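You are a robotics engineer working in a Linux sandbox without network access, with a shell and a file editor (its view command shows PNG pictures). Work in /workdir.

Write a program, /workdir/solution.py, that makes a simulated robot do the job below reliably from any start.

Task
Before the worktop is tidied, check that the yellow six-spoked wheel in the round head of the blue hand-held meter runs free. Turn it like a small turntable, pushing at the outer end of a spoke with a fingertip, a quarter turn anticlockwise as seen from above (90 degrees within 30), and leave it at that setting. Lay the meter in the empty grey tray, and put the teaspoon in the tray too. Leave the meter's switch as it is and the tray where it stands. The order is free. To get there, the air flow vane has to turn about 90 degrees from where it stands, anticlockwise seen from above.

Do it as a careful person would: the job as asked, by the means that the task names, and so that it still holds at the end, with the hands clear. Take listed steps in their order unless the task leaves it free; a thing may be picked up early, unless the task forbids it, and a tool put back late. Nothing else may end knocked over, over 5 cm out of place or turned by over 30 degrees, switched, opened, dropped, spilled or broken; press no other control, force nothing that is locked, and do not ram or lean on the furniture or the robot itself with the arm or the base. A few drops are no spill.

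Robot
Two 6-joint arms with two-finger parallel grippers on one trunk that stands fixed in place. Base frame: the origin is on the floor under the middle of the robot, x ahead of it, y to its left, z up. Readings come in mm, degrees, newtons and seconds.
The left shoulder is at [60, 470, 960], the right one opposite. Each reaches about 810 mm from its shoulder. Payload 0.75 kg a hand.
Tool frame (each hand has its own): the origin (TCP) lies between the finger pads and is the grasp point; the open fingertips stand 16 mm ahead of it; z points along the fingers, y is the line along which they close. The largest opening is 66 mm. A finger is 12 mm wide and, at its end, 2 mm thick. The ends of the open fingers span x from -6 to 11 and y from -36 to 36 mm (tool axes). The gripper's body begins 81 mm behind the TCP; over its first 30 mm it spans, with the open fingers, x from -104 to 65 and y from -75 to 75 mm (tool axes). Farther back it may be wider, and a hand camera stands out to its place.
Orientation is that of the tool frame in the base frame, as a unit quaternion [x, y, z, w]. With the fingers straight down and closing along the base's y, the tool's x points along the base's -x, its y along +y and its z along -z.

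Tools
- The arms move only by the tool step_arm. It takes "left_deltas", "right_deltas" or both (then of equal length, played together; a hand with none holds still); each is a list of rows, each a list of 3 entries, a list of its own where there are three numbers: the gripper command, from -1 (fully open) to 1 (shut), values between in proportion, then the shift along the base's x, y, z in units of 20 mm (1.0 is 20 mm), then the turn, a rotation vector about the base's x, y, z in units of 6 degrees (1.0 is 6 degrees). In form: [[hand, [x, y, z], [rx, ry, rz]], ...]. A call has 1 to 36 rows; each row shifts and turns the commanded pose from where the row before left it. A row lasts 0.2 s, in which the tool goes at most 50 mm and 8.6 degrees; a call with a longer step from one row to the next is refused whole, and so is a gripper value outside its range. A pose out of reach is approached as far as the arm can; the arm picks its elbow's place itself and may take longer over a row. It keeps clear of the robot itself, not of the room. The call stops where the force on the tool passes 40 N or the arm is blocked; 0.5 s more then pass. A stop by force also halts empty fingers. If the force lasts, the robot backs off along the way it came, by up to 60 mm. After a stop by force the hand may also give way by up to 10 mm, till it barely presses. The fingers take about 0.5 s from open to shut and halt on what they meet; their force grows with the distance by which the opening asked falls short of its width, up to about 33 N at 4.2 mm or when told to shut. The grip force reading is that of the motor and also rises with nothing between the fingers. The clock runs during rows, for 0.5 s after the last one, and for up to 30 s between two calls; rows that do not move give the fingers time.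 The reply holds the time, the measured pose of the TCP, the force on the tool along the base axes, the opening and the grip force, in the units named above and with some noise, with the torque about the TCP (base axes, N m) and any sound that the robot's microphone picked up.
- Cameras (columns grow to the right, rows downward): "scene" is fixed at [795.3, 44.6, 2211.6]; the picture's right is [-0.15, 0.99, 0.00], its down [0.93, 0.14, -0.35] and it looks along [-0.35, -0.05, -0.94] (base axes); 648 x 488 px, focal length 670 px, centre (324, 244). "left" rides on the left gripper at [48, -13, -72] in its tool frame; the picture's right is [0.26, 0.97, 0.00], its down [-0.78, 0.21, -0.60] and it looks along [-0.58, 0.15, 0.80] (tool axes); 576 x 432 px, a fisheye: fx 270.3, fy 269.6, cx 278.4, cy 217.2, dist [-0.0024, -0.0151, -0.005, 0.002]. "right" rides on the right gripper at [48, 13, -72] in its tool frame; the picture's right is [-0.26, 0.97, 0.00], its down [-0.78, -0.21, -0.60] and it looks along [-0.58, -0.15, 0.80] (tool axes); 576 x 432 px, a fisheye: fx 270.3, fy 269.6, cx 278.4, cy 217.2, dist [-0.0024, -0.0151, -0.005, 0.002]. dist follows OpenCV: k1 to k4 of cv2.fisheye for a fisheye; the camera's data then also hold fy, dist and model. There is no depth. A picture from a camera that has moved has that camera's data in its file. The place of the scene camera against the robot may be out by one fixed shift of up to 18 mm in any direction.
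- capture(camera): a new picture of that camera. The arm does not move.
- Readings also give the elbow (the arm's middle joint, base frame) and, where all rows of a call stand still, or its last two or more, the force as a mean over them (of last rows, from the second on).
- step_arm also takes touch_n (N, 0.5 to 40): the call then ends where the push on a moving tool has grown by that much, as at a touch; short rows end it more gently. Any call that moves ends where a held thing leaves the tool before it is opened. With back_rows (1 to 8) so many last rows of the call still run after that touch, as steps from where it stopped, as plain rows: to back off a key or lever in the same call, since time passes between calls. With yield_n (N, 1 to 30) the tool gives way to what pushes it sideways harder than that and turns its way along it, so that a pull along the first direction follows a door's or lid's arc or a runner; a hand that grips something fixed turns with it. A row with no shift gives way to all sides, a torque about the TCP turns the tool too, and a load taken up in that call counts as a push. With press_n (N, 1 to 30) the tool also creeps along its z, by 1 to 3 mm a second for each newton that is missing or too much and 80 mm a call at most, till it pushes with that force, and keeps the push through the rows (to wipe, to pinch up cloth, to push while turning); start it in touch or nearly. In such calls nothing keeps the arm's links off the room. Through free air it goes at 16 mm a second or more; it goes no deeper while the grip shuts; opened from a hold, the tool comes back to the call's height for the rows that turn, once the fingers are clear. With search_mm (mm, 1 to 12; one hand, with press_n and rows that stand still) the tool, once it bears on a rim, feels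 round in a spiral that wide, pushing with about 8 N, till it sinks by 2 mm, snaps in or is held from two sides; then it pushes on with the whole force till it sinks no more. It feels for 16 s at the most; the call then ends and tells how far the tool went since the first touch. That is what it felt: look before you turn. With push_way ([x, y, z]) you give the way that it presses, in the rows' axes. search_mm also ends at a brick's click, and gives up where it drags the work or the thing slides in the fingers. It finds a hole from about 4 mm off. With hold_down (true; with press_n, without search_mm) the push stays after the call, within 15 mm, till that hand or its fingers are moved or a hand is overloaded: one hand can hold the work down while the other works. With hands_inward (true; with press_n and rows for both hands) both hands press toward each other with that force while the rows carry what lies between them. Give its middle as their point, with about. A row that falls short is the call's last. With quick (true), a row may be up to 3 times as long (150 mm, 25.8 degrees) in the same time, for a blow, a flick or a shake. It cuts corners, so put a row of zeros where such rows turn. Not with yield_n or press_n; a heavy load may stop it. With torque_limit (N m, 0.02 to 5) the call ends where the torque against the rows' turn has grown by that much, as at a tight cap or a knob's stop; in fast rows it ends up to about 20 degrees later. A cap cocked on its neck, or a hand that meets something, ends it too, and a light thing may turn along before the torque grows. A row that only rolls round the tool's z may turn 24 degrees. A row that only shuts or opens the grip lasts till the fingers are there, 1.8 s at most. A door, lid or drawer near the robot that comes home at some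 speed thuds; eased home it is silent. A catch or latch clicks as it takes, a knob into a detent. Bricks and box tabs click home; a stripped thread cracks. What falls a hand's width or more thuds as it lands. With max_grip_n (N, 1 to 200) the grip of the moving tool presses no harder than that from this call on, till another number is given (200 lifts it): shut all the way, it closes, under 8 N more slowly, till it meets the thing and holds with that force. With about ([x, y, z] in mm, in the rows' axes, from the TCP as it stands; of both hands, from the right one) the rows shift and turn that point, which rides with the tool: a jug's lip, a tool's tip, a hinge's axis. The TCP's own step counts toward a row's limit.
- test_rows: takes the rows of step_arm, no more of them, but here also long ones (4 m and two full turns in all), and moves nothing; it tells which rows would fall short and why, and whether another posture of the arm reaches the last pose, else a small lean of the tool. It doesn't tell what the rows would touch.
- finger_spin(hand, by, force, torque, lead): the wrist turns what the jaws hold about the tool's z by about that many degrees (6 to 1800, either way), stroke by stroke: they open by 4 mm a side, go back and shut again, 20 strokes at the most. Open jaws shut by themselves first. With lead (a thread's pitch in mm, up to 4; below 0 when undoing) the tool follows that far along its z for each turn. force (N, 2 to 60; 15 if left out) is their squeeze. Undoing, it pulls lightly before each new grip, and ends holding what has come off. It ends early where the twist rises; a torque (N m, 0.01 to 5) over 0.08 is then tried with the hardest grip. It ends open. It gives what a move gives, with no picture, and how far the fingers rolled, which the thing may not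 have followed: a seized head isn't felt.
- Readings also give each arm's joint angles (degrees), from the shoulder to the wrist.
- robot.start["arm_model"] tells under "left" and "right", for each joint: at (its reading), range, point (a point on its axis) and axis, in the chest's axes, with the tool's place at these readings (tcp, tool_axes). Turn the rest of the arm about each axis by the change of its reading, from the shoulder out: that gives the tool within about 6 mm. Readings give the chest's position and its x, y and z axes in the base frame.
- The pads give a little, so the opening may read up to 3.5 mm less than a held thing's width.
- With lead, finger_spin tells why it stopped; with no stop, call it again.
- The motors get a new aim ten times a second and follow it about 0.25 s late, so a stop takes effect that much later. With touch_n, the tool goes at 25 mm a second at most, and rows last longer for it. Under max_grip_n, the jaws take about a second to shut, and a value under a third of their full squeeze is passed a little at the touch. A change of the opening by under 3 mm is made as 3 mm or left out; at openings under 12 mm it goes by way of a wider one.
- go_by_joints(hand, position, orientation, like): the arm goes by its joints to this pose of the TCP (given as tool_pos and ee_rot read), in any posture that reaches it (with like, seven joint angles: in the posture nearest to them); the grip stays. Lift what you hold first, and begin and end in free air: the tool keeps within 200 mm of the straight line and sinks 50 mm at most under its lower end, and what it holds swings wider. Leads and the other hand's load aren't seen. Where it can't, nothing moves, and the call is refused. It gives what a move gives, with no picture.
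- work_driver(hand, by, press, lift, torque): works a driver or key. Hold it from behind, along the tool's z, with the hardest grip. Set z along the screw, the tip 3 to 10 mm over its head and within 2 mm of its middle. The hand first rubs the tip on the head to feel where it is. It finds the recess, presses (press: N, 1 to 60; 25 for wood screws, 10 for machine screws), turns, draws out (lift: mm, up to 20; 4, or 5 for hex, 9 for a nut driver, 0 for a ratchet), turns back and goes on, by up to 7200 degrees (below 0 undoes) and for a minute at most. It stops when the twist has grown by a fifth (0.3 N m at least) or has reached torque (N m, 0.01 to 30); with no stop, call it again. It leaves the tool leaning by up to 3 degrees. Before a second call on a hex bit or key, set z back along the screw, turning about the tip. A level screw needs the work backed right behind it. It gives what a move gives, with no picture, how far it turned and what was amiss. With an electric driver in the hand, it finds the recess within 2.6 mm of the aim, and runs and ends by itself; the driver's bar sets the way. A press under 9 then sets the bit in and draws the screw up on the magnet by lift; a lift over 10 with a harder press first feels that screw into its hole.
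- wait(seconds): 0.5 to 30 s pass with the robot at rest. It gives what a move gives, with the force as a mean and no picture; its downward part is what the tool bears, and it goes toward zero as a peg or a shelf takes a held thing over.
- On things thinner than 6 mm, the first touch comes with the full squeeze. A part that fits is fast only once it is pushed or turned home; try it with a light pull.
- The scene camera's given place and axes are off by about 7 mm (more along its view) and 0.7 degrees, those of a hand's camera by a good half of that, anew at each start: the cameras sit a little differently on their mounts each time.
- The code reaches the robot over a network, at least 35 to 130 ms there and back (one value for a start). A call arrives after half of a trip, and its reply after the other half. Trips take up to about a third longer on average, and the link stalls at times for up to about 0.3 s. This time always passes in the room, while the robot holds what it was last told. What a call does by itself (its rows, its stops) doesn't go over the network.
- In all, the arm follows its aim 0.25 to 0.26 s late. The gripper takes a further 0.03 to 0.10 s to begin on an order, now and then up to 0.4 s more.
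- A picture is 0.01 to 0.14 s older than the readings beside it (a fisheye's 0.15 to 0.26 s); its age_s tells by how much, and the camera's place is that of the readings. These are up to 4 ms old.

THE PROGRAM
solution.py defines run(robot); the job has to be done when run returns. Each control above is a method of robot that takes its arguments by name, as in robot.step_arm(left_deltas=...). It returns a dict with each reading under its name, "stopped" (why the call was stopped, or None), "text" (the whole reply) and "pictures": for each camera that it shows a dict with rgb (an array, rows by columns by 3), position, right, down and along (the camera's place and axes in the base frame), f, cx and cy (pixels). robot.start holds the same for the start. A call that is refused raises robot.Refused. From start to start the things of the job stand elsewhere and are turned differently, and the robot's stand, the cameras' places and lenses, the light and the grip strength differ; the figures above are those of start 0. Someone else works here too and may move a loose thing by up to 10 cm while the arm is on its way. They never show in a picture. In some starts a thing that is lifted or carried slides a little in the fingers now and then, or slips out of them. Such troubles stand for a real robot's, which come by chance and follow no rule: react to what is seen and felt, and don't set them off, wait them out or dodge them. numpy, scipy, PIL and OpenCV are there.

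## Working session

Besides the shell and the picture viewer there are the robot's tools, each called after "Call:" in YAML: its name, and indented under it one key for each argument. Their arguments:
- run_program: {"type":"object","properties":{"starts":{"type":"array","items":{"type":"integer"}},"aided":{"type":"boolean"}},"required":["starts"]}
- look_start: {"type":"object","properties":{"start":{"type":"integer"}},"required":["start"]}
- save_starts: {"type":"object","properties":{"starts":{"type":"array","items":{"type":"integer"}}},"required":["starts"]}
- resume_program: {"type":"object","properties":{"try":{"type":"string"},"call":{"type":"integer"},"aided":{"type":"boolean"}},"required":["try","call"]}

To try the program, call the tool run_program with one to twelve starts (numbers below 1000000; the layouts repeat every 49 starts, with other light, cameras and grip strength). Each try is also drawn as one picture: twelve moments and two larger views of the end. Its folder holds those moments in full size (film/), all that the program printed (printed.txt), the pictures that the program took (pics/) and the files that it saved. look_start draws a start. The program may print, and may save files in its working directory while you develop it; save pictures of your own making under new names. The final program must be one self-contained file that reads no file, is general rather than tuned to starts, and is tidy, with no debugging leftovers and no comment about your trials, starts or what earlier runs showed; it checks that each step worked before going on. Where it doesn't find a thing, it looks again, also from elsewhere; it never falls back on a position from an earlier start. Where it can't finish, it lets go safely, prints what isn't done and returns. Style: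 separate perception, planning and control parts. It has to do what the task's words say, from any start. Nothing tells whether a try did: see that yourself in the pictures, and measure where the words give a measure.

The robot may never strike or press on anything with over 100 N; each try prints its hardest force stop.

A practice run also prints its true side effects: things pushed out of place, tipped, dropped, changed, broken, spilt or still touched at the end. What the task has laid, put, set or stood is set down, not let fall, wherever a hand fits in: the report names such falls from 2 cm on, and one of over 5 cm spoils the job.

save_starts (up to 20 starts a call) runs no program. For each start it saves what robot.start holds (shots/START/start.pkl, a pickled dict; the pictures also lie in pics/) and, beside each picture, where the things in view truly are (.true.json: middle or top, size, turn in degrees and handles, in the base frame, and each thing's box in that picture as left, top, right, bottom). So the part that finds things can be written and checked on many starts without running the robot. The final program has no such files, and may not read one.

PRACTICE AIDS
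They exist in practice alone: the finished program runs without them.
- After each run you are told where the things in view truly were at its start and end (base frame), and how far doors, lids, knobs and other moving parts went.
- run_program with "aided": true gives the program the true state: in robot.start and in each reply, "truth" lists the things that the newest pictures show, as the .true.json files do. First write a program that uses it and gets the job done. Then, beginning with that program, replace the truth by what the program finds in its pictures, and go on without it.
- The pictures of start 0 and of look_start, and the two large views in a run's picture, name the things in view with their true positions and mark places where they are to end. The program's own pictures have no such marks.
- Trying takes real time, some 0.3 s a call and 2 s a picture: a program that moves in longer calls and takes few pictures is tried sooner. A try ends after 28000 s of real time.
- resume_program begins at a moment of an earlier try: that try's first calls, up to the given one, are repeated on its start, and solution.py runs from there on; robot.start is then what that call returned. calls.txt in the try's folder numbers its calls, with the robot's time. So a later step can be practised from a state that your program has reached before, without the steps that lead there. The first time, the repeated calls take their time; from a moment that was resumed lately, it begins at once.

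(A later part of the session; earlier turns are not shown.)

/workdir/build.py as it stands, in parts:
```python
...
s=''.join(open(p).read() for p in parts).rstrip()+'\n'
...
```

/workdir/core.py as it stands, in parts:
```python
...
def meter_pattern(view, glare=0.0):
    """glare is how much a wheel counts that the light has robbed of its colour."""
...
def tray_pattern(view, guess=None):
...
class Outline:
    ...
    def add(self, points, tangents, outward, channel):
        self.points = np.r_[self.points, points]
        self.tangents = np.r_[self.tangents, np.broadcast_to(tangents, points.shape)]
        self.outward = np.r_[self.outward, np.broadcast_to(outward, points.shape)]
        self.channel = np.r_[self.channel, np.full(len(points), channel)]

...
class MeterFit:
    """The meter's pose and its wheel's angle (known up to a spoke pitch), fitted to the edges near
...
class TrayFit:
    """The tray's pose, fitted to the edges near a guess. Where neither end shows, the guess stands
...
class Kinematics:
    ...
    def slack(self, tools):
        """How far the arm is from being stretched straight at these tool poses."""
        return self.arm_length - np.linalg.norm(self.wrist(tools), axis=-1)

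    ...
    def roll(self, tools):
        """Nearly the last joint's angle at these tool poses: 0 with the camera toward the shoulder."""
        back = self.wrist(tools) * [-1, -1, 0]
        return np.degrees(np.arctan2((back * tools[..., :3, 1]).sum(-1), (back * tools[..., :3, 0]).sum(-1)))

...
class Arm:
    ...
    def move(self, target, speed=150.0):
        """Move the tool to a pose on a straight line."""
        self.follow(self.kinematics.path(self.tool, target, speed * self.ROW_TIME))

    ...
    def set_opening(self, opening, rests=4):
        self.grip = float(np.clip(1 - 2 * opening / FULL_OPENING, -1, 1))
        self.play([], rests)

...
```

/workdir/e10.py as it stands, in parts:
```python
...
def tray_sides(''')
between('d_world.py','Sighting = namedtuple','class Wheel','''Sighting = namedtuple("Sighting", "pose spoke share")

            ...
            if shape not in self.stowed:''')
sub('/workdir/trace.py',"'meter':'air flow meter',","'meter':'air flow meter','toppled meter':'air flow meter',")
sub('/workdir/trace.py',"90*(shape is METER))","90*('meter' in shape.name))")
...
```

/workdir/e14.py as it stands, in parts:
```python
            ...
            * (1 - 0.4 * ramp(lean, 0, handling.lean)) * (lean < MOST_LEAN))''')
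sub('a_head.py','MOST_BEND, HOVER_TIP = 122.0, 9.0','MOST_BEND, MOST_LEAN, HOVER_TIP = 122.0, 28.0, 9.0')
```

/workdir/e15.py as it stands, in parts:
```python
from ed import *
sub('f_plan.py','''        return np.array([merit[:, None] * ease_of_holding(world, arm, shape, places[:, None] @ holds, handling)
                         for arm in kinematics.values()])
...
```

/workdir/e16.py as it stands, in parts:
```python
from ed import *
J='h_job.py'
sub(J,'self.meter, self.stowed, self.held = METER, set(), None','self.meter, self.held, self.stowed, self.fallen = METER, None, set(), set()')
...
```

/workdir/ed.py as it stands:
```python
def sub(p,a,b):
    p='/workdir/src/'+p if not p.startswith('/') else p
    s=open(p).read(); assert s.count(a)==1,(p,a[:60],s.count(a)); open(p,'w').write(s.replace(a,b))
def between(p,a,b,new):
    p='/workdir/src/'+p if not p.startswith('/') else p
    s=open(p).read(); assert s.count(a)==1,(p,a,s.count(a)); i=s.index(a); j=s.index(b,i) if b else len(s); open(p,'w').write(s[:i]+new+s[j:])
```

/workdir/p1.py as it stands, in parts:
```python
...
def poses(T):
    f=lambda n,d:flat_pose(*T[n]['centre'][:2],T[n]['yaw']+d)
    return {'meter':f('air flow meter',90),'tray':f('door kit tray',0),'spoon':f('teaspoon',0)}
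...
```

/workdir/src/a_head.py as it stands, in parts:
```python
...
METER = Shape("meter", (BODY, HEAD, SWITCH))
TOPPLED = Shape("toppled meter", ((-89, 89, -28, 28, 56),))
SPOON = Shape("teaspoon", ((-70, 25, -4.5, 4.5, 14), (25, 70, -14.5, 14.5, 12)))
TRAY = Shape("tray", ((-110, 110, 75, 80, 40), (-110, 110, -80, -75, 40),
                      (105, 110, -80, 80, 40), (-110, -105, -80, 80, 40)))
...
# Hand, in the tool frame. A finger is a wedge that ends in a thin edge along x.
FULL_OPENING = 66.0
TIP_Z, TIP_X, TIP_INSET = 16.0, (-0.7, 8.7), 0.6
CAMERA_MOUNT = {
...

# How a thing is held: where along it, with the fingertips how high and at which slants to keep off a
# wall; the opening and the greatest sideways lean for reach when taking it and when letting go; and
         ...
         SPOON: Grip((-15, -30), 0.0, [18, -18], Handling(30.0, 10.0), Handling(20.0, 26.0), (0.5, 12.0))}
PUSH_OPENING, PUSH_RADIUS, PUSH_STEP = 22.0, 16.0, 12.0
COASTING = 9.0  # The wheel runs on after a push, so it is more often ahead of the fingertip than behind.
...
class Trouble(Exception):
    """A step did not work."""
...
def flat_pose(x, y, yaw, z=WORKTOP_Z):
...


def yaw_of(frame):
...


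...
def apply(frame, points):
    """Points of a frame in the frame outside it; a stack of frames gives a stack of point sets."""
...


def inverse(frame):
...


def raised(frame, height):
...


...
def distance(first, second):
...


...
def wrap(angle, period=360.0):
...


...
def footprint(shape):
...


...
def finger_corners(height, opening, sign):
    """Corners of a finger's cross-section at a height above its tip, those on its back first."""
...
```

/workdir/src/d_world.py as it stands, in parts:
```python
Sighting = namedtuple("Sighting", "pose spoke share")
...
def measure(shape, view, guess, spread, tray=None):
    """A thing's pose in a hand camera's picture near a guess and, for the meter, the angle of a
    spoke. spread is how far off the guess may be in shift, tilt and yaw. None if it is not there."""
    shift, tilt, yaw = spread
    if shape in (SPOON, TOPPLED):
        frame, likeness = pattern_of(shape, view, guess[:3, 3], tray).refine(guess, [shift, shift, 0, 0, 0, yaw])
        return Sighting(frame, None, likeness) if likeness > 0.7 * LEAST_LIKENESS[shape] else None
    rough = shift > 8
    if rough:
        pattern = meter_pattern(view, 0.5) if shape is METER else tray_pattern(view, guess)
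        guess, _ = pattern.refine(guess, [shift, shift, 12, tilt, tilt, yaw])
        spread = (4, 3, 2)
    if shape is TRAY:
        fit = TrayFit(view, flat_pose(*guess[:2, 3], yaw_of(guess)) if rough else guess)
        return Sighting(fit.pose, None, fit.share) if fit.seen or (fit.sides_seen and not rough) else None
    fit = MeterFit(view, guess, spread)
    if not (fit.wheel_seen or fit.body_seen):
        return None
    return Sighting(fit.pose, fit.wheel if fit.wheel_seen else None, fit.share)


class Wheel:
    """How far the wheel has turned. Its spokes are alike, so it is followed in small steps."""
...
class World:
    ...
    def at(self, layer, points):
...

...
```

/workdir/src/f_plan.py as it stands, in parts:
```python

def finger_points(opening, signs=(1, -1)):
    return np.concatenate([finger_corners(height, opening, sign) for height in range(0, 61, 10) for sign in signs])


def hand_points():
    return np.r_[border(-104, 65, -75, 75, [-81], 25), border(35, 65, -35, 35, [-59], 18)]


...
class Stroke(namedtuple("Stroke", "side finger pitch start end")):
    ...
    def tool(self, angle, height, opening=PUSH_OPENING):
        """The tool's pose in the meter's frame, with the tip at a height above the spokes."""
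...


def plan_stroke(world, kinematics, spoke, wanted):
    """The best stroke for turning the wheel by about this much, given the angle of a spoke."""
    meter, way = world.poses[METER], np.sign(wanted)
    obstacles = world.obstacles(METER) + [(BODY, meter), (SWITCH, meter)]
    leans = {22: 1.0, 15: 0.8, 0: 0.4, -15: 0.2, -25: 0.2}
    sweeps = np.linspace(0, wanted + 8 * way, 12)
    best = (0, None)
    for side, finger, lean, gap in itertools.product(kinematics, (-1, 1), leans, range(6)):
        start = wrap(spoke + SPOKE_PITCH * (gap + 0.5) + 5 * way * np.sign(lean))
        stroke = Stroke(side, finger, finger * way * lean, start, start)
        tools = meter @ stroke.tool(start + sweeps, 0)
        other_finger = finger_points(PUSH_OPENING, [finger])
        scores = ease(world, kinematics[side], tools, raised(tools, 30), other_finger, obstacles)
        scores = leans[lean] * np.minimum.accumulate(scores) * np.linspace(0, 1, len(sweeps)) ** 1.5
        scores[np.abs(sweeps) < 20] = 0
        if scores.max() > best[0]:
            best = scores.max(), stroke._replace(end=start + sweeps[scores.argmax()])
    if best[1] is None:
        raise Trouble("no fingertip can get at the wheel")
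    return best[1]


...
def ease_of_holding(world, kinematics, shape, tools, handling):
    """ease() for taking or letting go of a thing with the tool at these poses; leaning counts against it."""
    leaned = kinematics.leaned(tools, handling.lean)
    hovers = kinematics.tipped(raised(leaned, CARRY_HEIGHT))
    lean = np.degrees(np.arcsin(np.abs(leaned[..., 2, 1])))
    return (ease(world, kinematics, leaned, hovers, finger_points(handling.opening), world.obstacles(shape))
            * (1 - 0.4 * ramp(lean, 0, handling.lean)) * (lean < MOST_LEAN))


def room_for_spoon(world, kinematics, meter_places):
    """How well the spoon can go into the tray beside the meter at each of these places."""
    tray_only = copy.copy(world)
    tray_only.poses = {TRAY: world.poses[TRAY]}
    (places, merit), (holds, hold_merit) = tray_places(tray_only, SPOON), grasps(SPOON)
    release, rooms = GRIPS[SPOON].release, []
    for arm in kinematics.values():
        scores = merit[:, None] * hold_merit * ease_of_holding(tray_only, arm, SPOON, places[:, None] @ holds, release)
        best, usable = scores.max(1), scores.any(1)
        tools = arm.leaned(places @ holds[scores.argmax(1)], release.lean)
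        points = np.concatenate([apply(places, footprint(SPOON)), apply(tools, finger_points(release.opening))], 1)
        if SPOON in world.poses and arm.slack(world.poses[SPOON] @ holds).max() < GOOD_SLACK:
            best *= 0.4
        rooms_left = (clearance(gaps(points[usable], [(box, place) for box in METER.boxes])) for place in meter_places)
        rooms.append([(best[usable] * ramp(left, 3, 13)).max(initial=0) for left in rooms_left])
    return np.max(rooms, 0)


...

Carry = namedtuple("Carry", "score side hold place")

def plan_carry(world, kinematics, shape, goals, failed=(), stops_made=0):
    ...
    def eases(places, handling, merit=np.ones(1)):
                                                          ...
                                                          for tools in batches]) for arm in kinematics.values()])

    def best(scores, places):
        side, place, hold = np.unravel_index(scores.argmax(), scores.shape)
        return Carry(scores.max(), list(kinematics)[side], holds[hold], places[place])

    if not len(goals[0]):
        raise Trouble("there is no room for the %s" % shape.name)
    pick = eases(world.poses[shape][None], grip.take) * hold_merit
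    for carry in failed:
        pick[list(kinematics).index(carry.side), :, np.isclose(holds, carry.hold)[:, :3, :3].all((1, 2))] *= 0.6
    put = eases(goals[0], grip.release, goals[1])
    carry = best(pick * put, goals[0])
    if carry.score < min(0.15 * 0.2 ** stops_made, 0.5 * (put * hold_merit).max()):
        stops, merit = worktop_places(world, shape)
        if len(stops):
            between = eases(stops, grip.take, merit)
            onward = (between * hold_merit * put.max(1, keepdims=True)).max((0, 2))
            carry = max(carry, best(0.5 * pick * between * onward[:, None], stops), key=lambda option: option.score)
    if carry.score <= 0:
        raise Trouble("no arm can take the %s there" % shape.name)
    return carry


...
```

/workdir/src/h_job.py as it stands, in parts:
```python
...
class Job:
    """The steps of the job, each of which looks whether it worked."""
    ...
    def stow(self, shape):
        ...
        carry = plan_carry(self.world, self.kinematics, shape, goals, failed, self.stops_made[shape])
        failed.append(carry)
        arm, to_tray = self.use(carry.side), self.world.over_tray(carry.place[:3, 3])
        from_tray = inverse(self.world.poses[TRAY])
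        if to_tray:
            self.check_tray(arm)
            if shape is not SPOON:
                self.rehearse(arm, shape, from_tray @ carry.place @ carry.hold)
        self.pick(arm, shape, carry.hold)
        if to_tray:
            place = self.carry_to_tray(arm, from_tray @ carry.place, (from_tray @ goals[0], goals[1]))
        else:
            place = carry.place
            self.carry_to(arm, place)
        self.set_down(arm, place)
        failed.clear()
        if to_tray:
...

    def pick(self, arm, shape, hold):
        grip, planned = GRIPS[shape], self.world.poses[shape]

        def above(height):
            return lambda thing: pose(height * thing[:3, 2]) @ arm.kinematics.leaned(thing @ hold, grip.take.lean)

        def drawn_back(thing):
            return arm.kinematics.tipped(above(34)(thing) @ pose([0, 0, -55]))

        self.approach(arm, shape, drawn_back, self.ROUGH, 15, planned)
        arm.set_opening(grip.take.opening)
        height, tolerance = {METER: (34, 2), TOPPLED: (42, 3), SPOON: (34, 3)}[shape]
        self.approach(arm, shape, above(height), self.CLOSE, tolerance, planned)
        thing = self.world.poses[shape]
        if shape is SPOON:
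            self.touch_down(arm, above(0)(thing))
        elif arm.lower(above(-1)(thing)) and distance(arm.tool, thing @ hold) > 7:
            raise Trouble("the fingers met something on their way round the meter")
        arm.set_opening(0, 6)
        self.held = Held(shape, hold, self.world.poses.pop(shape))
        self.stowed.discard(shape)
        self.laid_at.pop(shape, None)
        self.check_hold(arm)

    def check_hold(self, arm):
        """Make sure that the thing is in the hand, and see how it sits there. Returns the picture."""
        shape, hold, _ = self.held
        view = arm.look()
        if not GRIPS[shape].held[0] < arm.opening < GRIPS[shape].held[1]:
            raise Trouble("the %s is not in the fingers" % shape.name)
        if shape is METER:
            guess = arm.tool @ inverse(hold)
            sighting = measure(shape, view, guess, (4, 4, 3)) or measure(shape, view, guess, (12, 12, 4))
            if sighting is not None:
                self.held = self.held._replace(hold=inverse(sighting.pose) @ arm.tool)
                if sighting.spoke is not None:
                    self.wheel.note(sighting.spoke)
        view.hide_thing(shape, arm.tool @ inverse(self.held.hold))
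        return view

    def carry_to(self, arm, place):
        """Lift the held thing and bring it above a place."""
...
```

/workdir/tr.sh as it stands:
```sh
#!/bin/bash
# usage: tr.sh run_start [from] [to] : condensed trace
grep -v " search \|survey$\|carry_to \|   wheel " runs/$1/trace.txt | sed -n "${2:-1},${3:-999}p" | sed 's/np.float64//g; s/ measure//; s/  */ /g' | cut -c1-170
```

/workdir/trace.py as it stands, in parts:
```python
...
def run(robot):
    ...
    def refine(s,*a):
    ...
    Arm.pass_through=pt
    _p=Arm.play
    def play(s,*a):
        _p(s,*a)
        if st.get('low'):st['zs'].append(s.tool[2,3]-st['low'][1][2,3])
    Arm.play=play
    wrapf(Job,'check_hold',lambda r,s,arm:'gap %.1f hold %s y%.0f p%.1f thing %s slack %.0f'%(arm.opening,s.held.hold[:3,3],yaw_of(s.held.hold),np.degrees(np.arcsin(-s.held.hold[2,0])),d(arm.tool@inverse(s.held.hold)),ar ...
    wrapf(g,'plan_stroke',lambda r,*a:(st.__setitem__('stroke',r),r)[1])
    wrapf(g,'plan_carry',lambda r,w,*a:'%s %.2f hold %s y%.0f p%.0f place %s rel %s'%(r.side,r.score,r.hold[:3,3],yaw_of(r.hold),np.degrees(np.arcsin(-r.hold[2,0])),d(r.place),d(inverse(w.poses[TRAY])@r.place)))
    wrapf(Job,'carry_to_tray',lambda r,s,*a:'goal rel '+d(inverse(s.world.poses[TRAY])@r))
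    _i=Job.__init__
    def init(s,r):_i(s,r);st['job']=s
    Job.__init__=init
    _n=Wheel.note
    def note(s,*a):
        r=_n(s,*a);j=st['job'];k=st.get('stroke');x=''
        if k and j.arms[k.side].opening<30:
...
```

```bash
cd /workdir && python - <<'E'
from ed import *
between('a_head.py','# How a thing is held:','PUSH_OPENING, PUSH_RADIUS','''# A way of taking a thing or letting it go: the opening, the greatest sideways lean for reach, and the
# length of the fingers that has to stay clear of other things.
Handling = namedtuple("Handling", "opening lean clear", defaults=[FINGER_LENGTH])

# How a thing is held: where along it, with the fingertips how high and at which slants to keep off a
# wall; the ways of taking it, for ever less room, and of letting go; and the openings that mean it
# is in the hand.
Grip = namedtuple("Grip", "along tip_height slants takes release held")
GRIPS = {
    METER: Grip((-8, -22, 6), 7.0, [], [Handling(FULL_OPENING, 7), Handling(62, 7, 0)], Handling(63, 14), (48, 60)),
    TOPPLED: Grip((0,), 20.0, [], [Handling(FULL_OPENING, 7), Handling(44, 7, 0)], Handling(48, 14), (20, 40)),
    SPOON: Grip((-15, -30), 0.0, [18, -18], [Handling(30, 10), Handling(17, 10), Handling(17, 10, 0)],
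                Handling(20, 26), (0.5, 12)),
}
''')
sub('a_head.py','FULL_OPENING = 66.0\n','FULL_OPENING, FINGER_LENGTH = 66.0, 60\n')
between('f_plan.py','def finger_points(','def hand_points','''def finger_points(opening, sign, length=FINGER_LENGTH):
    return np.concatenate([finger_corners(height, opening, sign) for height in range(0, length + 1, 10)])


def jaw_points(handling):
    """Points of both fingers, and of the line between their tips, which no wall may cross."""
    first, second = (finger_points(handling.opening, sign, handling.clear) for sign in (1, -1))
    return np.r_[first, second, np.linspace(first[:4].mean(0), second[:4].mean(0), int(handling.opening / 4))]


''')
sub('f_plan.py','finger_points(PUSH_OPENING, [finger])','finger_points(PUSH_OPENING, finger)')
sub('f_plan.py','hovers, finger_points(handling.opening), world','hovers, jaw_points(handling), world')
sub('f_plan.py','apply(tools, finger_points(release.opening))','apply(tools, jaw_points(release))')
sub('f_plan.py','"score side hold place"','"score side hold take place"')
sub('f_plan.py','holds[hold], places[place])','holds[hold], take, places[place])')
sub('f_plan.py','''    pick = eases(world.poses[shape][None], grip.take) * hold_merit
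''','''    for take in grip.takes:
        pick = eases(world.poses[shape][None], take) * hold_merit
        if pick.any():
            break
''')
sub('f_plan.py','between = eases(stops, grip.take, merit)','between = eases(stops, grip.takes[0], merit)')
sub('h_job.py','self.pick(arm, shape, carry.hold)','self.pick(arm, shape, carry.hold, carry.take)')
sub('h_job.py','''    def pick(self, arm, shape, hold):
        grip, planned = GRIPS[shape], self.world.poses[shape]
''','''    def pick(self, arm, shape, hold, take):
        planned = self.world.poses[shape]
''')
sub('h_job.py','thing @ hold, grip.take.lean)','thing @ hold, take.lean)')
sub('h_job.py','arm.set_opening(grip.take.opening)','arm.set_opening(take.opening)')
sub('h_job.py','''            if sighting is not None:
                self.held =''','''            # Without its wheel in sight, the meter's place is too unsure to believe a large slide.
            if sighting is not None and (sighting.spoke is not None or distance(sighting.pose, guess) < 9):
                self.held =''')
between('d_world.py','    rough = shift > 8\n','    fit = MeterFit','''    rough, better = shift > 8, guess
    if rough:
        pattern = meter_pattern(view, 0.5) if shape is METER else tray_pattern(view, guess)
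        better, _ = pattern.refine(guess, [shift, shift, 12, tilt, tilt, yaw])
        spread = (4, 3, 2)
    if shape is TRAY:
        starts = [guess, flat_pose(*better[:2, 3], yaw_of(better))] if rough else [guess]
        fit = max((TrayFit(view, start) for start in starts), key=lambda fit: (fit.seen, fit.share))
        return Sighting(fit.pose, None, fit.share) if fit.seen or (fit.sides_seen and not rough) else None
''')
sub('d_world.py','fit = MeterFit(view, guess, spread)','fit = MeterFit(view, better, spread)')
sub('/workdir/trace.py',"'%s %.2f hold %s y%.0f p%.0f place %s rel %s'%(r.side,r.score,","'%s %.2f %s hold %s y%.0f p%.0f place %s rel %s'%(r.side,r.score,tuple(r.take),")
E
grep -n "\.take\b\|finger_points" src/*.py; awk 'length>120' src/*.py
cat > inject3.py <<'E'
# development only: skip the wheel; drop a thing once along the tray's outer wall
_ct=Job.carry_to_tray;_done=set()
def _bad(s,arm,place,goals):
    shape,hold,_=s.held
    if shape in _done or shape not in LOSE:return _ct(s,arm,place,goals)
    _done.add(shape);tray=s.world.poses[TRAY]
    rnd=np.random.default_rng(int(abs(s.robot.start['left_tool_pos'][1])*10))
    gap=rnd.uniform(*SPAN);half=28 if shape is METER else 12
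    thing=arm.tool@inverse(hold)
    P=np.array([tray@flat_pose(sx*(110+half+gap),sy*(80+half+gap),yaw+90*abs(sx)+rnd.uniform(-3,3),0) for sx,sy in [(0,1),(0,-1),(1,0),(-1,0)] for yaw in (0,180)])
    ok=(s.world.at(s.world.footing,apply(P,footprint(shape))).min(1)>0)&(np.abs(arm.kinematics.roll(P@hold))<150)&(arm.kinematics.slack(raised(P@hold,54))>25)
    if not ok.any():print('no injection');return _ct(s,arm,place,goals)
    P=P[ok];p=P[(distance(P,thing)+np.abs(wrap(yaw_of(P)-yaw_of(thing)))).argmin()]
    s.carry_to(arm,p);arm.move(raised(p@s.held.hold,44),40);arm.move(raised(p@s.held.hold,44),40)
    arm.set_opening(66 if shape is METER else 20,2);arm.move(raised(arm.tool,30),100);arm.set_opening(0,3)
    raise Trouble('injected at %.0f'%gap)
Job.carry_to_tray=_bad
LOSE=(METER,SPOON);SPAN=(2,14)
_note=Wheel.note
def _n2(s,*a):
    f=s.first is None;r=_note(s,*a)
    if f:s.first-=90;s.turned=90.
    return r
Wheel.note=_n2
E
python build.py inject3.py trace.py && python -c "import solution"
```

```text
src/f_plan.py:3:def finger_points(opening, sign, length=FINGER_LENGTH):
src/f_plan.py:9:    first, second = (finger_points(handling.opening, sign, handling.clear) for sign in (1, -1))
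src/f_plan.py:69:        other_finger = finger_points(PUSH_OPENING, finger)
src/h_job.py:251:        self.pick(arm, shape, carry.hold, carry.take)
```

Call:
run_program:
  starts: [0,1,2,3,4,5]
  aided: true

```text
start 0: the program ran to its end; ended at 539 s after 345 calls; force stops 0; side effects: none; picture: runs/033_start0/film.png
truly, at the start (base frame, mm): air flow vane middle [376.0, 311.0, 925.0], turned to -0.0 degrees (shut 0.0, open 360.0); air flow meter middle [437.0, 310.0, 929.0], turned 89.0 degrees; door kit tray top [468.0, -114.0, 918.0], turned 180.0 degrees; teaspoon middle [515.0, -346.0, 922.0], turned 102.0 degrees; door kit tray middle [468.0, -114.0, 935.0], turned 180.0 degrees; air flow meter switch middle [497.0, 308.0, 956.0], turned to -0.0 degrees (shut 0.0, open 50.0); oak knob middle [655.0, 310.0, 929.0], turned -90.0 degrees; first wood screw middle [700.0, 210.0, 973.0], slid to -0.0 (shut 0.0, open 20.0); second wood screw middle [700.0, 110.0, 973.0], slid to -0.0 (shut 0.0, open 20.0); fixing rail middle [700.0, 110.0, 938.0], turned -90.0 degrees
truly, at the end (base frame, mm): air flow vane middle [404.0, -94.0, 929.0], turned to 0.0 degrees (shut 0.0, open 360.0); air flow meter middle [465.0, -94.0, 933.0], turned 89.0 degrees; door kit tray top [469.0, -98.0, 918.0], turned -179.0 degrees; teaspoon middle [470.0, -149.0, 926.0], turned -178.0 degrees
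truly, parts that move: air flow vane turns from 0 (shut) to 360 (open) degrees: -0 at the start, -0 to -0 on the way, 0 at the end; air flow meter switch turns from 0 (shut) to 50 (open) degrees: -0 at the start, -0 to -0 on the way, -0 at the end; first wood screw slides from 0 (shut) to 20 (open) mm: -0 at the start, -0 to -0 on the way, -0 at the end; second wood screw slides from 0 (shut) to 20 (open) mm: -0 at the start, -0 to -0 on the way, -0 at the end; driver battery release key turns from 0 (shut) to 14 (open) degrees: -0 at the start, -0 to -0 on the way, -0 at the end; cordless driver trigger slides from 0 (shut) to 7 (open) mm: -0 at the start, -0 to -0 on the way, -0 at the end; third wood screw slides from 0 (shut) to 20 (open) mm: 20.5 at the start, 20.5 to 20.5 on the way, 20.5 at the end; driver chuck turns from 0 (shut) to 360 (open) degrees: -0 at the start, -0 to -0 on the way, -0 at the end
Trouble: injected at 13.
Trouble: injected at 13.
Trouble: the teaspoon is not in the fingers.
Trouble: the teaspoon was lost from sight.
Trouble: the teaspoon is not in the fingers.
t 539 calls 345 wheel 89.8

start 1: the program ran to its end; ended at 483 s after 254 calls; force stops 0; side effects: none; picture: runs/033_start1/film.png
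truly, at the start (base frame, mm): air flow vane middle [493.0, 223.0, 925.0], turned to -0.0 degrees (shut 0.0, open 360.0); air flow meter middle [494.0, 284.0, 929.0], turned 179.0 degrees; door kit tray top [393.0, 61.0, 918.0], turned -12.0 degrees; teaspoon middle [389.0, -128.0, 922.0], turned 109.0 degrees; air flow meter switch middle [494.0, 344.0, 956.0], turned to -0.0 degrees (shut 0.0, open 50.0); door kit tray middle [393.0, 61.0, 935.0], turned -12.0 degrees; oak knob middle [555.0, 360.0, 929.0], turned -90.0 degrees; first wood screw middle [600.0, 260.0, 973.0], slid to -0.0 (shut 0.0, open 20.0); driver battery release key middle [611.0, 464.0, 951.0], turned to -0.0 degrees (shut 0.0, open 14.0); battery pack middle [608.0, 521.0, 951.0], turned -85.0 degrees; second wood screw middle [600.0, 160.0, 973.0], slid to -0.0 (shut 0.0, open 20.0); fixing rail middle [600.0, 160.0, 938.0], turned -90.0 degrees; first panel cam middle [585.0, -170.0, 933.0], turned to 0.0 degrees (shut 0.0, open 180.0); third wood screw middle [600.0, 60.0, 953.0], slid to 20.5 (shut 0.0, open 20.0); first standing dowel middle [660.0, -110.0, 946.0], slid to 0.0 (shut 0.0, open 11.0); cordless driver trigger middle [724.0, 499.0, 951.0], slid to -0.0 (shut 0.0, open 7.0)
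truly, at the end (base frame, mm): air flow vane middle [336.0, 74.0, 929.0], turned to -0.0 degrees (shut 0.0, open 360.0); air flow meter middle [396.0, 61.0, 933.0], turned 78.0 degrees; door kit tray top [392.0, 45.0, 918.0], turned -12.0 degrees; teaspoon middle [369.0, 8.0, 926.0], turned -12.0 degrees; moisture meter switch middle [597.0, -525.0, 956.0], turned to -0.0 degrees (shut 0.0, open 50.0); oak knob middle [555.0, 360.0, 929.0], turned -90.0 degrees; moisture meter middle [638.0, -531.0, 929.0], turned -98.0 degrees
truly, parts that move: air flow vane turns from 0 (shut) to 360 (open) degrees: -0 at the start, -0 to -0 on the way, -0 at the end; air flow meter switch turns from 0 (shut) to 50 (open) degrees: -0 at the start, -0 to -0 on the way, -0 at the end; first wood screw slides from 0 (shut) to 20 (open) mm: -0 at the start, -0 to -0 on the way, -0 at the end; driver battery release key turns from 0 (shut) to 14 (open) degrees: -0 at the start, -0 to -0 on the way, -0 at the end; second wood screw slides from 0 (shut) to 20 (open) mm: -0 at the start, -0 to -0 on the way, -0 at the end; first panel cam turns from 0 (shut) to 180 (open) degrees: 0 at the start, 0 to 0 on the way, 0 at the end; third wood screw slides from 0 (shut) to 20 (open) mm: 20.5 at the start, 20.5 to 20.5 on the way, 20.5 at the end; first standing dowel slides from 0 (shut) to 11 (open) mm: 0 at the start, 0 to 0 on the way, 0 at the end
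Trouble: injected at 13.
Trouble: no arm can take the meter there.
Trouble: no arm can take the meter there.
Trouble: no arm can take the meter there.
Trouble: no arm can take the meter there.
Trouble: no arm can take the meter there.
Trouble: injected at 13.
Trouble: the teaspoon is not in the fingers.
Trouble: the teaspoon was lost from sight.
Trouble: the teaspoon was lost from sight.
t 483 calls 254 wheel 89.9

start 2: the program ran to its end; ended at 458 s after 215 calls; force stops 0; side effects: none; picture: runs/033_start2/film.png
truly, at the start (base frame, mm): air flow vane middle [351.0, 248.0, 925.0], turned to -0.0 degrees (shut 0.0, open 360.0); air flow meter middle [408.0, 270.0, 929.0], turned 110.0 degrees; door kit tray top [397.0, 4.0, 918.0], turned 81.0 degrees; teaspoon middle [346.0, -301.0, 922.0], turned 31.0 degrees; door kit tray middle [397.0, 4.0, 935.0], turned 81.0 degrees; air flow meter switch middle [464.0, 290.0, 956.0], turned to -0.0 degrees (shut 0.0, open 50.0); first wood screw middle [600.0, 210.0, 973.0], slid to -0.0 (shut 0.0, open 20.0); oak knob middle [555.0, 310.0, 929.0], turned -90.0 degrees; second wood screw middle [600.0, 110.0, 973.0], slid to -0.0 (shut 0.0, open 20.0); third wood screw middle [600.0, 10.0, 953.0], slid to 20.5 (shut 0.0, open 20.0); first panel cam middle [585.0, -220.0, 933.0], turned to 0.0 degrees (shut 0.0, open 180.0); fixing rail middle [600.0, 110.0, 938.0], turned -90.0 degrees; driver battery release key middle [611.0, 413.0, 951.0], turned to -0.0 degrees (shut 0.0, open 14.0); first standing dowel middle [660.0, -160.0, 946.0], slid to 0.0 (shut 0.0, open 11.0); drawer side panel middle [620.0, -280.0, 924.0], turned -90.0 degrees; second panel cam middle [585.0, -340.0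, 933.0], turned to 0.0 degrees (shut 0.0, open 180.0)
truly, at the end (base frame, mm): air flow vane middle [362.0, 154.0, 925.0], turned to -0.0 degrees (shut 0.0, open 360.0); air flow meter middle [423.0, 145.0, 929.0], turned 81.0 degrees; door kit tray top [399.0, 8.0, 918.0], turned 81.0 degrees; teaspoon middle [412.0, 11.0, 926.0], turned 83.0 degrees; moisture meter switch middle [597.0, -576.0, 956.0], turned to -0.0 degrees (shut 0.0, open 50.0); battery pack middle [608.0, 471.0, 951.0], turned -85.0 degrees; moisture meter middle [637.0, -581.0, 929.0], turned -98.0 degrees; driver battery release key middle [611.0, 413.0, 951.0], turned to -0.0 degrees (shut 0.0, open 14.0); second panel cam middle [585.0, -340.0, 933.0], turned to 0.0 degrees (shut 0.0, open 180.0)
truly, parts that move: air flow vane turns from 0 (shut) to 360 (open) degrees: -0 at the start, -0 to -0 on the way, -0 at the end; air flow meter switch turns from 0 (shut) to 50 (open) degrees: -0 at the start, -0 to 0.2 on the way, 0.2 at the end; first wood screw slides from 0 (shut) to 20 (open) mm: -0 at the start, -0 to -0 on the way, -0 at the end; second wood screw slides from 0 (shut) to 20 (open) mm: -0 at the start, -0 to -0 on the way, -0 at the end; third wood screw slides from 0 (shut) to 20 (open) mm: 20.5 at the start, 20.5 to 20.5 on the way, 20.5 at the end; first panel cam turns from 0 (shut) to 180 (open) degrees: 0 at the start, 0 to 0 on the way, 0 at the end; driver battery release key turns from 0 (shut) to 14 (open) degrees: -0 at the start, -0 to -0 on the way, -0 at the end; first standing dowel slides from 0 (shut) to 11 (open) mm: 0 at the start, 0 to 0 on the way, 0 at the end
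Trouble: injected at 4.
Trouble: no arm can take the meter there.
Trouble: no arm can take the meter there.
Trouble: no arm can take the meter there.
Trouble: no arm can take the meter there.
Trouble: no arm can take the meter there.
Trouble: no arm can take the meter there.
Trouble: no arm can take the meter there.
Trouble: no arm can take the meter there.
Trouble: no arm can take the meter there.
Trouble: no arm can take the meter there.
Trouble: no arm can take the meter there.
Trouble: the teaspoon was lost from sight.
Trouble: injected at 4.
Trouble: the hand met something too soon.
Not done: the meter is not in the tray.
t 458 calls 215 wheel 90.0

start 3: the program ran to its end; ended at 226 s after 139 calls; force stops 0; side effects: none; picture: runs/033_start3/film.png
truly, at the start (base frame, mm): air flow vane middle [491.0, 141.0, 925.0], turned to -0.0 degrees (shut 0.0, open 360.0); air flow meter middle [486.0, 202.0, 929.0], turned -176.0 degrees; door kit tray top [363.0, -56.0, 918.0], turned 60.0 degrees; teaspoon middle [414.0, -257.0, 922.0], turned -146.0 degrees; door kit tray middle [363.0, -56.0, 935.0], turned 60.0 degrees; air flow meter switch middle [482.0, 262.0, 956.0], turned to -0.0 degrees (shut 0.0, open 50.0); second wood screw middle [600.0, 160.0, 973.0], slid to -0.0 (shut 0.0, open 20.0); first wood screw middle [600.0, 260.0, 973.0], slid to -0.0 (shut 0.0, open 20.0); fixing rail middle [600.0, 160.0, 938.0], turned -90.0 degrees; third wood screw middle [600.0, 60.0, 953.0], slid to 20.5 (shut 0.0, open 20.0); oak knob middle [555.0, 360.0, 929.0], turned -90.0 degrees; first panel cam middle [585.0, -170.0, 933.0], turned to 0.0 degrees (shut 0.0, open 180.0); drawer side panel middle [620.0, -230.0, 924.0],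 turned -90.0 degrees; first standing dowel middle [660.0, -110.0, 946.0], slid to 0.0 (shut 0.0, open 11.0); cross screwdriver middle [700.0, 140.0, 929.0], turned -87.0 degrees
truly, at the end (base frame, mm): air flow vane middle [317.0, -115.0, 929.0], turned to 0.0 degrees (shut 0.0, open 360.0); air flow meter middle [350.0, -64.0, 933.0], turned 147.0 degrees; door kit tray top [360.0, -68.0, 918.0], turned 61.0 degrees; teaspoon middle [380.0, -112.0, 926.0], turned -119.0 degrees; moisture meter switch middle [597.0, -526.0, 956.0], turned to -0.0 degrees (shut 0.0, open 50.0); cabinet leg middle [580.0, 680.0, 955.0], turned -90.0 degrees; battery pack middle [608.0, 521.0, 951.0], turned -85.0 degrees; driver battery release key middle [611.0, 463.0, 951.0], turned to -0.0 degrees (shut 0.0, open 14.0); oak knob middle [555.0, 360.0, 929.0], turned -90.0 degrees; moisture meter middle [637.0, -531.0, 929.0], turned -98.0 degrees
truly, parts that move: air flow vane turns from 0 (shut) to 360 (open) degrees: -0 at the start, -0 to -0 on the way, 0 at the end; air flow meter switch turns from 0 (shut) to 50 (open) degrees: -0 at the start, -0 to 0.1 on the way, 0.1 at the end; second wood screw slides from 0 (shut) to 20 (open) mm: -0 at the start, -0 to -0 on the way, -0 at the end; first wood screw slides from 0 (shut) to 20 (open) mm: -0 at the start, -0 to -0 on the way, -0 at the end; third wood screw slides from 0 (shut) to 20 (open) mm: 20.5 at the start, 20.5 to 20.5 on the way, 20.5 at the end; first panel cam turns from 0 (shut) to 180 (open) degrees: 0 at the start, 0 to 0 on the way, 0 at the end; first standing dowel slides from 0 (shut) to 11 (open) mm: 0 at the start, 0 to 0 on the way, 0 at the end; driver battery release key turns from 0 (shut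) to 14 (open) degrees: -0 at the start, -0 to -0 on the way, -0 at the end
Trouble: injected at 7.
Trouble: no arm can take the meter there.
no injection
t 226 calls 139 wheel 90.5

start 4: the program ran to its end; ended at 208 s after 139 calls; force stops 0; side effects: none; picture: runs/033_start4/film.png
truly, at the start (base frame, mm): air flow vane middle [393.0, 203.0, 925.0], turned to -0.0 degrees (shut 0.0, open 360.0); air flow meter middle [453.0, 195.0, 929.0], turned 83.0 degrees; door kit tray top [394.0, 51.0, 918.0], turned 1.0 degrees; teaspoon middle [497.0, -191.0, 922.0], turned 126.0 degrees; door kit tray middle [394.0, 51.0, 935.0], turned 1.0 degrees; air flow meter switch middle [513.0, 188.0, 956.0], turned to -0.0 degrees (shut 0.0, open 50.0); second wood screw middle [650.0, 160.0, 973.0], slid to -0.0 (shut 0.0, open 20.0); first wood screw middle [650.0, 260.0, 973.0], slid to -0.0 (shut 0.0, open 20.0); fixing rail middle [650.0, 160.0, 938.0], turned -90.0 degrees; oak knob middle [605.0, 360.0, 929.0], turned -90.0 degrees; third wood screw middle [650.0, 60.0, 953.0], slid to 20.5 (shut 0.0, open 20.0); first panel cam middle [635.0, -170.0, 933.0], turned to 0.0 degrees (shut 0.0, open 180.0)
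truly, at the end (base frame, mm): air flow vane middle [335.0, 73.0, 929.0], turned to -0.0 degrees (shut 0.0, open 360.0); air flow meter middle [396.0, 75.0, 933.0], turned 92.0 degrees; door kit tray top [394.0, 51.0, 918.0], turned 1.0 degrees; teaspoon middle [374.0, 9.0, 926.0], turned -177.0 degrees; moisture meter switch middle [647.0, -525.0, 956.0], turned to -0.0 degrees (shut 0.0, open 50.0)
truly, parts that move: air flow vane turns from 0 (shut) to 360 (open) degrees: -0 at the start, -0 to -0 on the way, -0 at the end; air flow meter switch turns from 0 (shut) to 50 (open) degrees: -0 at the start, -0 to -0 on the way, -0 at the end; second wood screw slides from 0 (shut) to 20 (open) mm: -0 at the start, -0 to -0 on the way, -0 at the end; first wood screw slides from 0 (shut) to 20 (open) mm: -0 at the start, -0 to -0 on the way, -0 at the end; third wood screw slides from 0 (shut) to 20 (open) mm: 20.5 at the start, 20.5 to 20.5 on the way, 20.5 at the end; first panel cam turns from 0 (shut) to 180 (open) degrees: 0 at the start, 0 to 0 on the way, 0 at the end; moisture meter switch turns from 0 (shut) to 50 (open) degrees: -0 at the start, -0 to -0 on the way, -0 at the end; driver battery release key turns from 0 (shut) to 14 (open) degrees: -0 at the start, -0 to -0 on the way, -0 at the end
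no injection
Trouble: the hand met something too soon.
no injection
t 208 calls 139 wheel 89.6

start 5: the program ran to its end; ended at 215 s after 133 calls; force stops 0; side effects: none; picture: runs/033_start5/film.png
truly, at the start (base frame, mm): air flow vane middle [366.0, 236.0, 925.0], turned to -0.0 degrees (shut 0.0, open 360.0); air flow meter middle [388.0, 179.0, 929.0], turned 21.0 degrees; door kit tray top [390.0, -51.0, 918.0], turned 93.0 degrees; teaspoon middle [465.0, -245.0, 922.0], turned 15.0 degrees; air flow meter switch middle [410.0, 123.0, 956.0], turned to -0.0 degrees (shut 0.0, open 50.0); door kit tray middle [390.0, -51.0, 935.0], turned 93.0 degrees; second wood screw middle [650.0, 110.0, 973.0], slid to -0.0 (shut 0.0, open 20.0); first panel cam middle [635.0, -220.0, 933.0], turned to 0.0 degrees (shut 0.0, open 180.0); third wood screw middle [650.0, 10.0, 953.0], slid to 20.5 (shut 0.0, open 20.0); first wood screw middle [650.0, 210.0, 973.0], slid to -0.0 (shut 0.0, open 20.0); fixing rail middle [650.0, 110.0, 938.0], turned -90.0 degrees; oak knob middle [605.0, 310.0, 929.0], turned -90.0 degrees
truly, at the end (base frame, mm): air flow vane middle [408.0, 13.0, 929.0], turned to -0.0 degrees (shut 0.0, open 360.0); air flow meter middle [412.0, -48.0, 933.0], turned 4.0 degrees; door kit tray top [390.0, -51.0, 918.0], turned 93.0 degrees; teaspoon middle [345.0, -39.0, 926.0], turned 70.0 degrees; moisture meter switch middle [647.0, -576.0, 956.0], turned to -0.0 degrees (shut 0.0, open 50.0)
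truly, parts that move: air flow vane turns from 0 (shut) to 360 (open) degrees: -0 at the start, -0 to -0 on the way, -0 at the end; air flow meter switch turns from 0 (shut) to 50 (open) degrees: -0 at the start, -0 to -0 on the way, -0 at the end; second wood screw slides from 0 (shut) to 20 (open) mm: -0 at the start, -0 to -0 on the way, -0 at the end; first panel cam turns from 0 (shut) to 180 (open) degrees: 0 at the start, 0 to 0 on the way, 0 at the end; third wood screw slides from 0 (shut) to 20 (open) mm: 20.5 at the start, 20.5 to 20.5 on the way, 20.5 at the end; first wood screw slides from 0 (shut) to 20 (open) mm: -0 at the start, -0 to -0 on the way, -0 at the end; driver battery release key turns from 0 (shut) to 14 (open) degrees: -0 at the start, -0 to -0 on the way, -0 at the end; first standing dowel slides from 0 (shut) to 11 (open) mm: 0 at the start, 0 to 0 on the way, 0 at the end
no injection
Trouble: injected at 11.
t 215 calls 133 wheel 89.4
```

```bash
cd /workdir && for s in 1 2; do echo == $s; ./tr.sh 033_start$s | grep -v "miss\|lower\|check_hold" | sed -n 8,42p | cut -c1-165; done
```

```text
== 1
 36.7 #16 tray 6 [ 0 14 19 24] 0.92 [393.8 57.8 914.5] y170 t0.4 TRUE [393. 61. 935.] -12 t0
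 36.7 #16 pick left meter 
 42.2 #19 meter 30 0.72 [40 50 27 13] 0.99 [493.9 284.2 915.4] y-88 t0.8 spoke 29.9 TRUE [494. 284. 929.] -91 t0 w-0.0
 46.3 #22 meter 6 [40 37 23 8] 1.00 [493.5 282.4 914.5] y-88 t0.4 spoke 29.8 TRUE [494. 284. 929.] -91 t0 w-0.0
 56.2 #30 meter 4 [34 32 21 7] 1.00 [492.9 282.9 915.3] y-89 t0.2 spoke 30.0 TRUE [493. 284. 929.] -91 t0 w0.0
 58.6 #32 meter 4 [34 14 12 7] 0.71 [494.4 283.9 967.2] y-88 t0.5 spoke 30.8 TRUE [495. 285. 981.] -91 t1 w0.0
 70.8 #39 TROUBLE injected at 13
 74.0 #41 stow meter
 81.6 #44 meter 30 0.92 [40 78 34 25] 0.92 [410.5 167.7 916.5] y174 t0.8 spoke 29.9 TRUE [412. 171. 929.] 171 t0 w-0.0
 81.6 #44 TROUBLE no arm can take the meter there
 91.9 #46 stow meter
 99.4 #49 meter 30 0.93 [40 78 38 30] 0.95 [408.8 169.5 914.8] y174 t0.3 spoke 29.8 TRUE [412. 171. 929.] 171 t0 w-0.0
 99.4 #49 TROUBLE no arm can take the meter there
109.5 #51 stow meter
117.1 #54 meter 30 0.92 [40 78 36 25] 0.94 [408.4 168.4 915. ] y174 t0.2 spoke 30.0 TRUE [412. 171. 929.] 171 t0 w-0.0
117.1 #54 TROUBLE no arm can take the meter there
127.3 #56 stow meter
134.9 #59 meter 30 0.92 [40 78 38 26] 0.95 [408.6 168.9 914.9] y174 t0.1 spoke 29.9 TRUE [412. 171. 929.] 171 t0 w-0.0
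134.9 #59 TROUBLE no arm can take the meter there
145.4 #61 stow meter
153.0 #64 meter 30 0.93 [40 78 34 30] 0.93 [408.4 169.2 915.3] y174 t0.2 spoke 29.8 TRUE [412. 171. 929.] 171 t0 w-0.0
153.0 #64 TROUBLE no arm can take the meter there
163.5 #66 stow meter
171.2 #69 meter 30 0.92 [40 78 36 25] 0.94 [408.6 168.5 914.9] y174 t0.1 spoke 29.8 TRUE [412. 171. 929.] 171 t0 w-0.0
171.2 #69 plan_carry left 0.02 (62, 7, 0) hold [-14.8 -0.2 22.8] y180 p-12 place [395.1 83.6 918. ] y167 t0.0 rel [ 0. -24. 3.] y-0 t0.0
171.2 #69 check_tray left
180.4 #71 tray 30 0.44 [18 16 20 15] 0.85 [389.8 57. 912.3] y170 t0.5 TRUE [393. 61. 935.] -12 t0
180.4 #71 rehearse left meter 
187.2 #74 tray 6 [24 11 16 9] 0.85 [390.3 55.4 915.4] y170 t1.7 TRUE [393. 61. 935.] -12 t0
187.2 #74 pick left meter 
189.2 #76 meter 30 0.81 [40 72 46 24] 0.95 [411.3 169.3 917.3] y174 t0.5 spoke 30.1 TRUE [412. 171. 929.] 171 t0 w-0.0
193.3 #79 meter 6 [40 66 41 24] 0.96 [410.1 168.4 915.1] y173 t0.2 spoke 30.2 TRUE [412. 171. 929.] 171 t0 w-0.0
195.0 #81 meter 6 [40 66 40 22] 0.95 [410.6 168.4 914.9] y174 t0.0 spoke 30.1 TRUE [412. 171. 929.] 171 t0 w-0.0
196.6 #83 meter 6 [40 66 39 23] 0.95 [410.2 168.3 915. ] y173 t0.1 spoke 30.1 TRUE [412. 171. 929.] 171 t0 w-0.0
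198.2 #84 MOVED door kit tray [ 0. -2. 0.]
== 2
 38.9 #15 tray 6 [22 15 13 24] 0.94 [404.1 6.5 909.7] y82 t2.7 TRUE [397. 4. 935.] 81 t0
 38.9 #15 pick left meter 
 42.3 #17 meter 30 0.91 [40 78 45 23] 1.00 [409.7 269. 918.2] y-158 t1.4 spoke 29.9 TRUE [408. 270. 929.] -160 t0 w-0.0
 46.4 #20 meter 6 [40 59 29 13] 1.00 [406.9 269.6 914.7] y-157 t0.5 spoke 30.0 TRUE [408. 270. 929.] -160 t0 w-0.0
 47.9 #22 meter 6 [40 58 29 12] 1.00 [407.5 269.4 915.4] y-157 t0.2 spoke 30.1 TRUE [408. 270. 929.] -160 t0 w-0.0
 49.4 #24 meter 6 [40 62 29 13] 1.00 [407.2 269.7 914.6] y-157 t0.2 spoke 30.0 TRUE [408. 270. 929.] -160 t0 w-0.0
 60.7 #33 meter 4 [36 34 21 7] 1.00 [407.6 269.7 915.1] y-157 t0.3 spoke 30.1 TRUE [408. 270. 929.] -160 t0 w0.0
 63.1 #35 meter 4 [36 26 11 6] 0.83 [406.8 269.9 970.1] y-157 t0.8 spoke 30.0 TRUE [408. 270. 984.] -159 t0 w-0.0
 72.5 #41 TROUBLE injected at 4
 77.2 #44 stow meter
 84.6 #47 meter 30 0.94 [40 78 40 33] 0.96 [420.5 150.3 913.7] y174 t1.6 spoke 30.0 TRUE [422. 143. 929.] 173 t0 w-0.0
 84.6 #47 TROUBLE no arm can take the meter there
 94.7 #49 stow meter
102.2 #52 meter 30 0.94 [40 78 35 31] 0.92 [420.4 146.1 914.9] y175 t0.1 spoke 29.9 TRUE [422. 143. 929.] 173 t0 w-0.0
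102.2 #52 TROUBLE no arm can take the meter there
112.3 #54 stow meter
119.8 #57 meter 30 0.94 [40 78 38 33] 0.95 [420.6 146.4 915. ] y174 t0.1 spoke 29.9 TRUE [422. 143. 929.] 173 t0 w-0.0
119.8 #57 TROUBLE no arm can take the meter there
129.7 #59 stow meter
137.1 #62 meter 30 0.93 [40 78 39 31] 0.94 [420.1 145.9 915.2] y174 t0.3 spoke 29.9 TRUE [422. 143. 929.] 173 t0 w-0.0
137.1 #62 TROUBLE no arm can take the meter there
147.4 #64 stow meter
155.1 #67 meter 30 0.94 [40 78 38 32] 0.94 [419.8 146.7 914.8] y175 t0.3 spoke 29.9 TRUE [422. 143. 929.] 173 t0 w-0.0
155.1 #67 TROUBLE no arm can take the meter there
165.4 #69 stow meter
173.0 #72 meter 30 0.93 [40 78 39 31] 0.94 [420.6 146.4 914.8] y174 t0.0 spoke 29.9 TRUE [422. 143. 929.] 173 t0 w-0.0
173.0 #72 TROUBLE no arm can take the meter there
183.2 #74 stow meter
191.0 #77 meter 30 0.93 [40 78 40 32] 0.95 [420.5 146.1 915.1] y174 t0.1 spoke 29.9 TRUE [422. 143. 929.] 173 t0 w-0.0
191.0 #77 TROUBLE no arm can take the meter there
201.2 #79 stow meter
208.7 #82 meter 30 0.93 [40 78 40 33] 0.96 [420.5 146.6 915.1] y175 t0.3 spoke 29.9 TRUE [422. 143. 929.] 173 t0 w-0.0
208.7 #82 TROUBLE no arm can take the meter there
219.0 #84 stow meter
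226.7 #87 meter 30 0.93 [40 78 39 33] 0.95 [420.2 145.9 914.9] y175 t0.1 spoke 29.8 TRUE [422. 143. 929.] 173 t0 w-0.0
```

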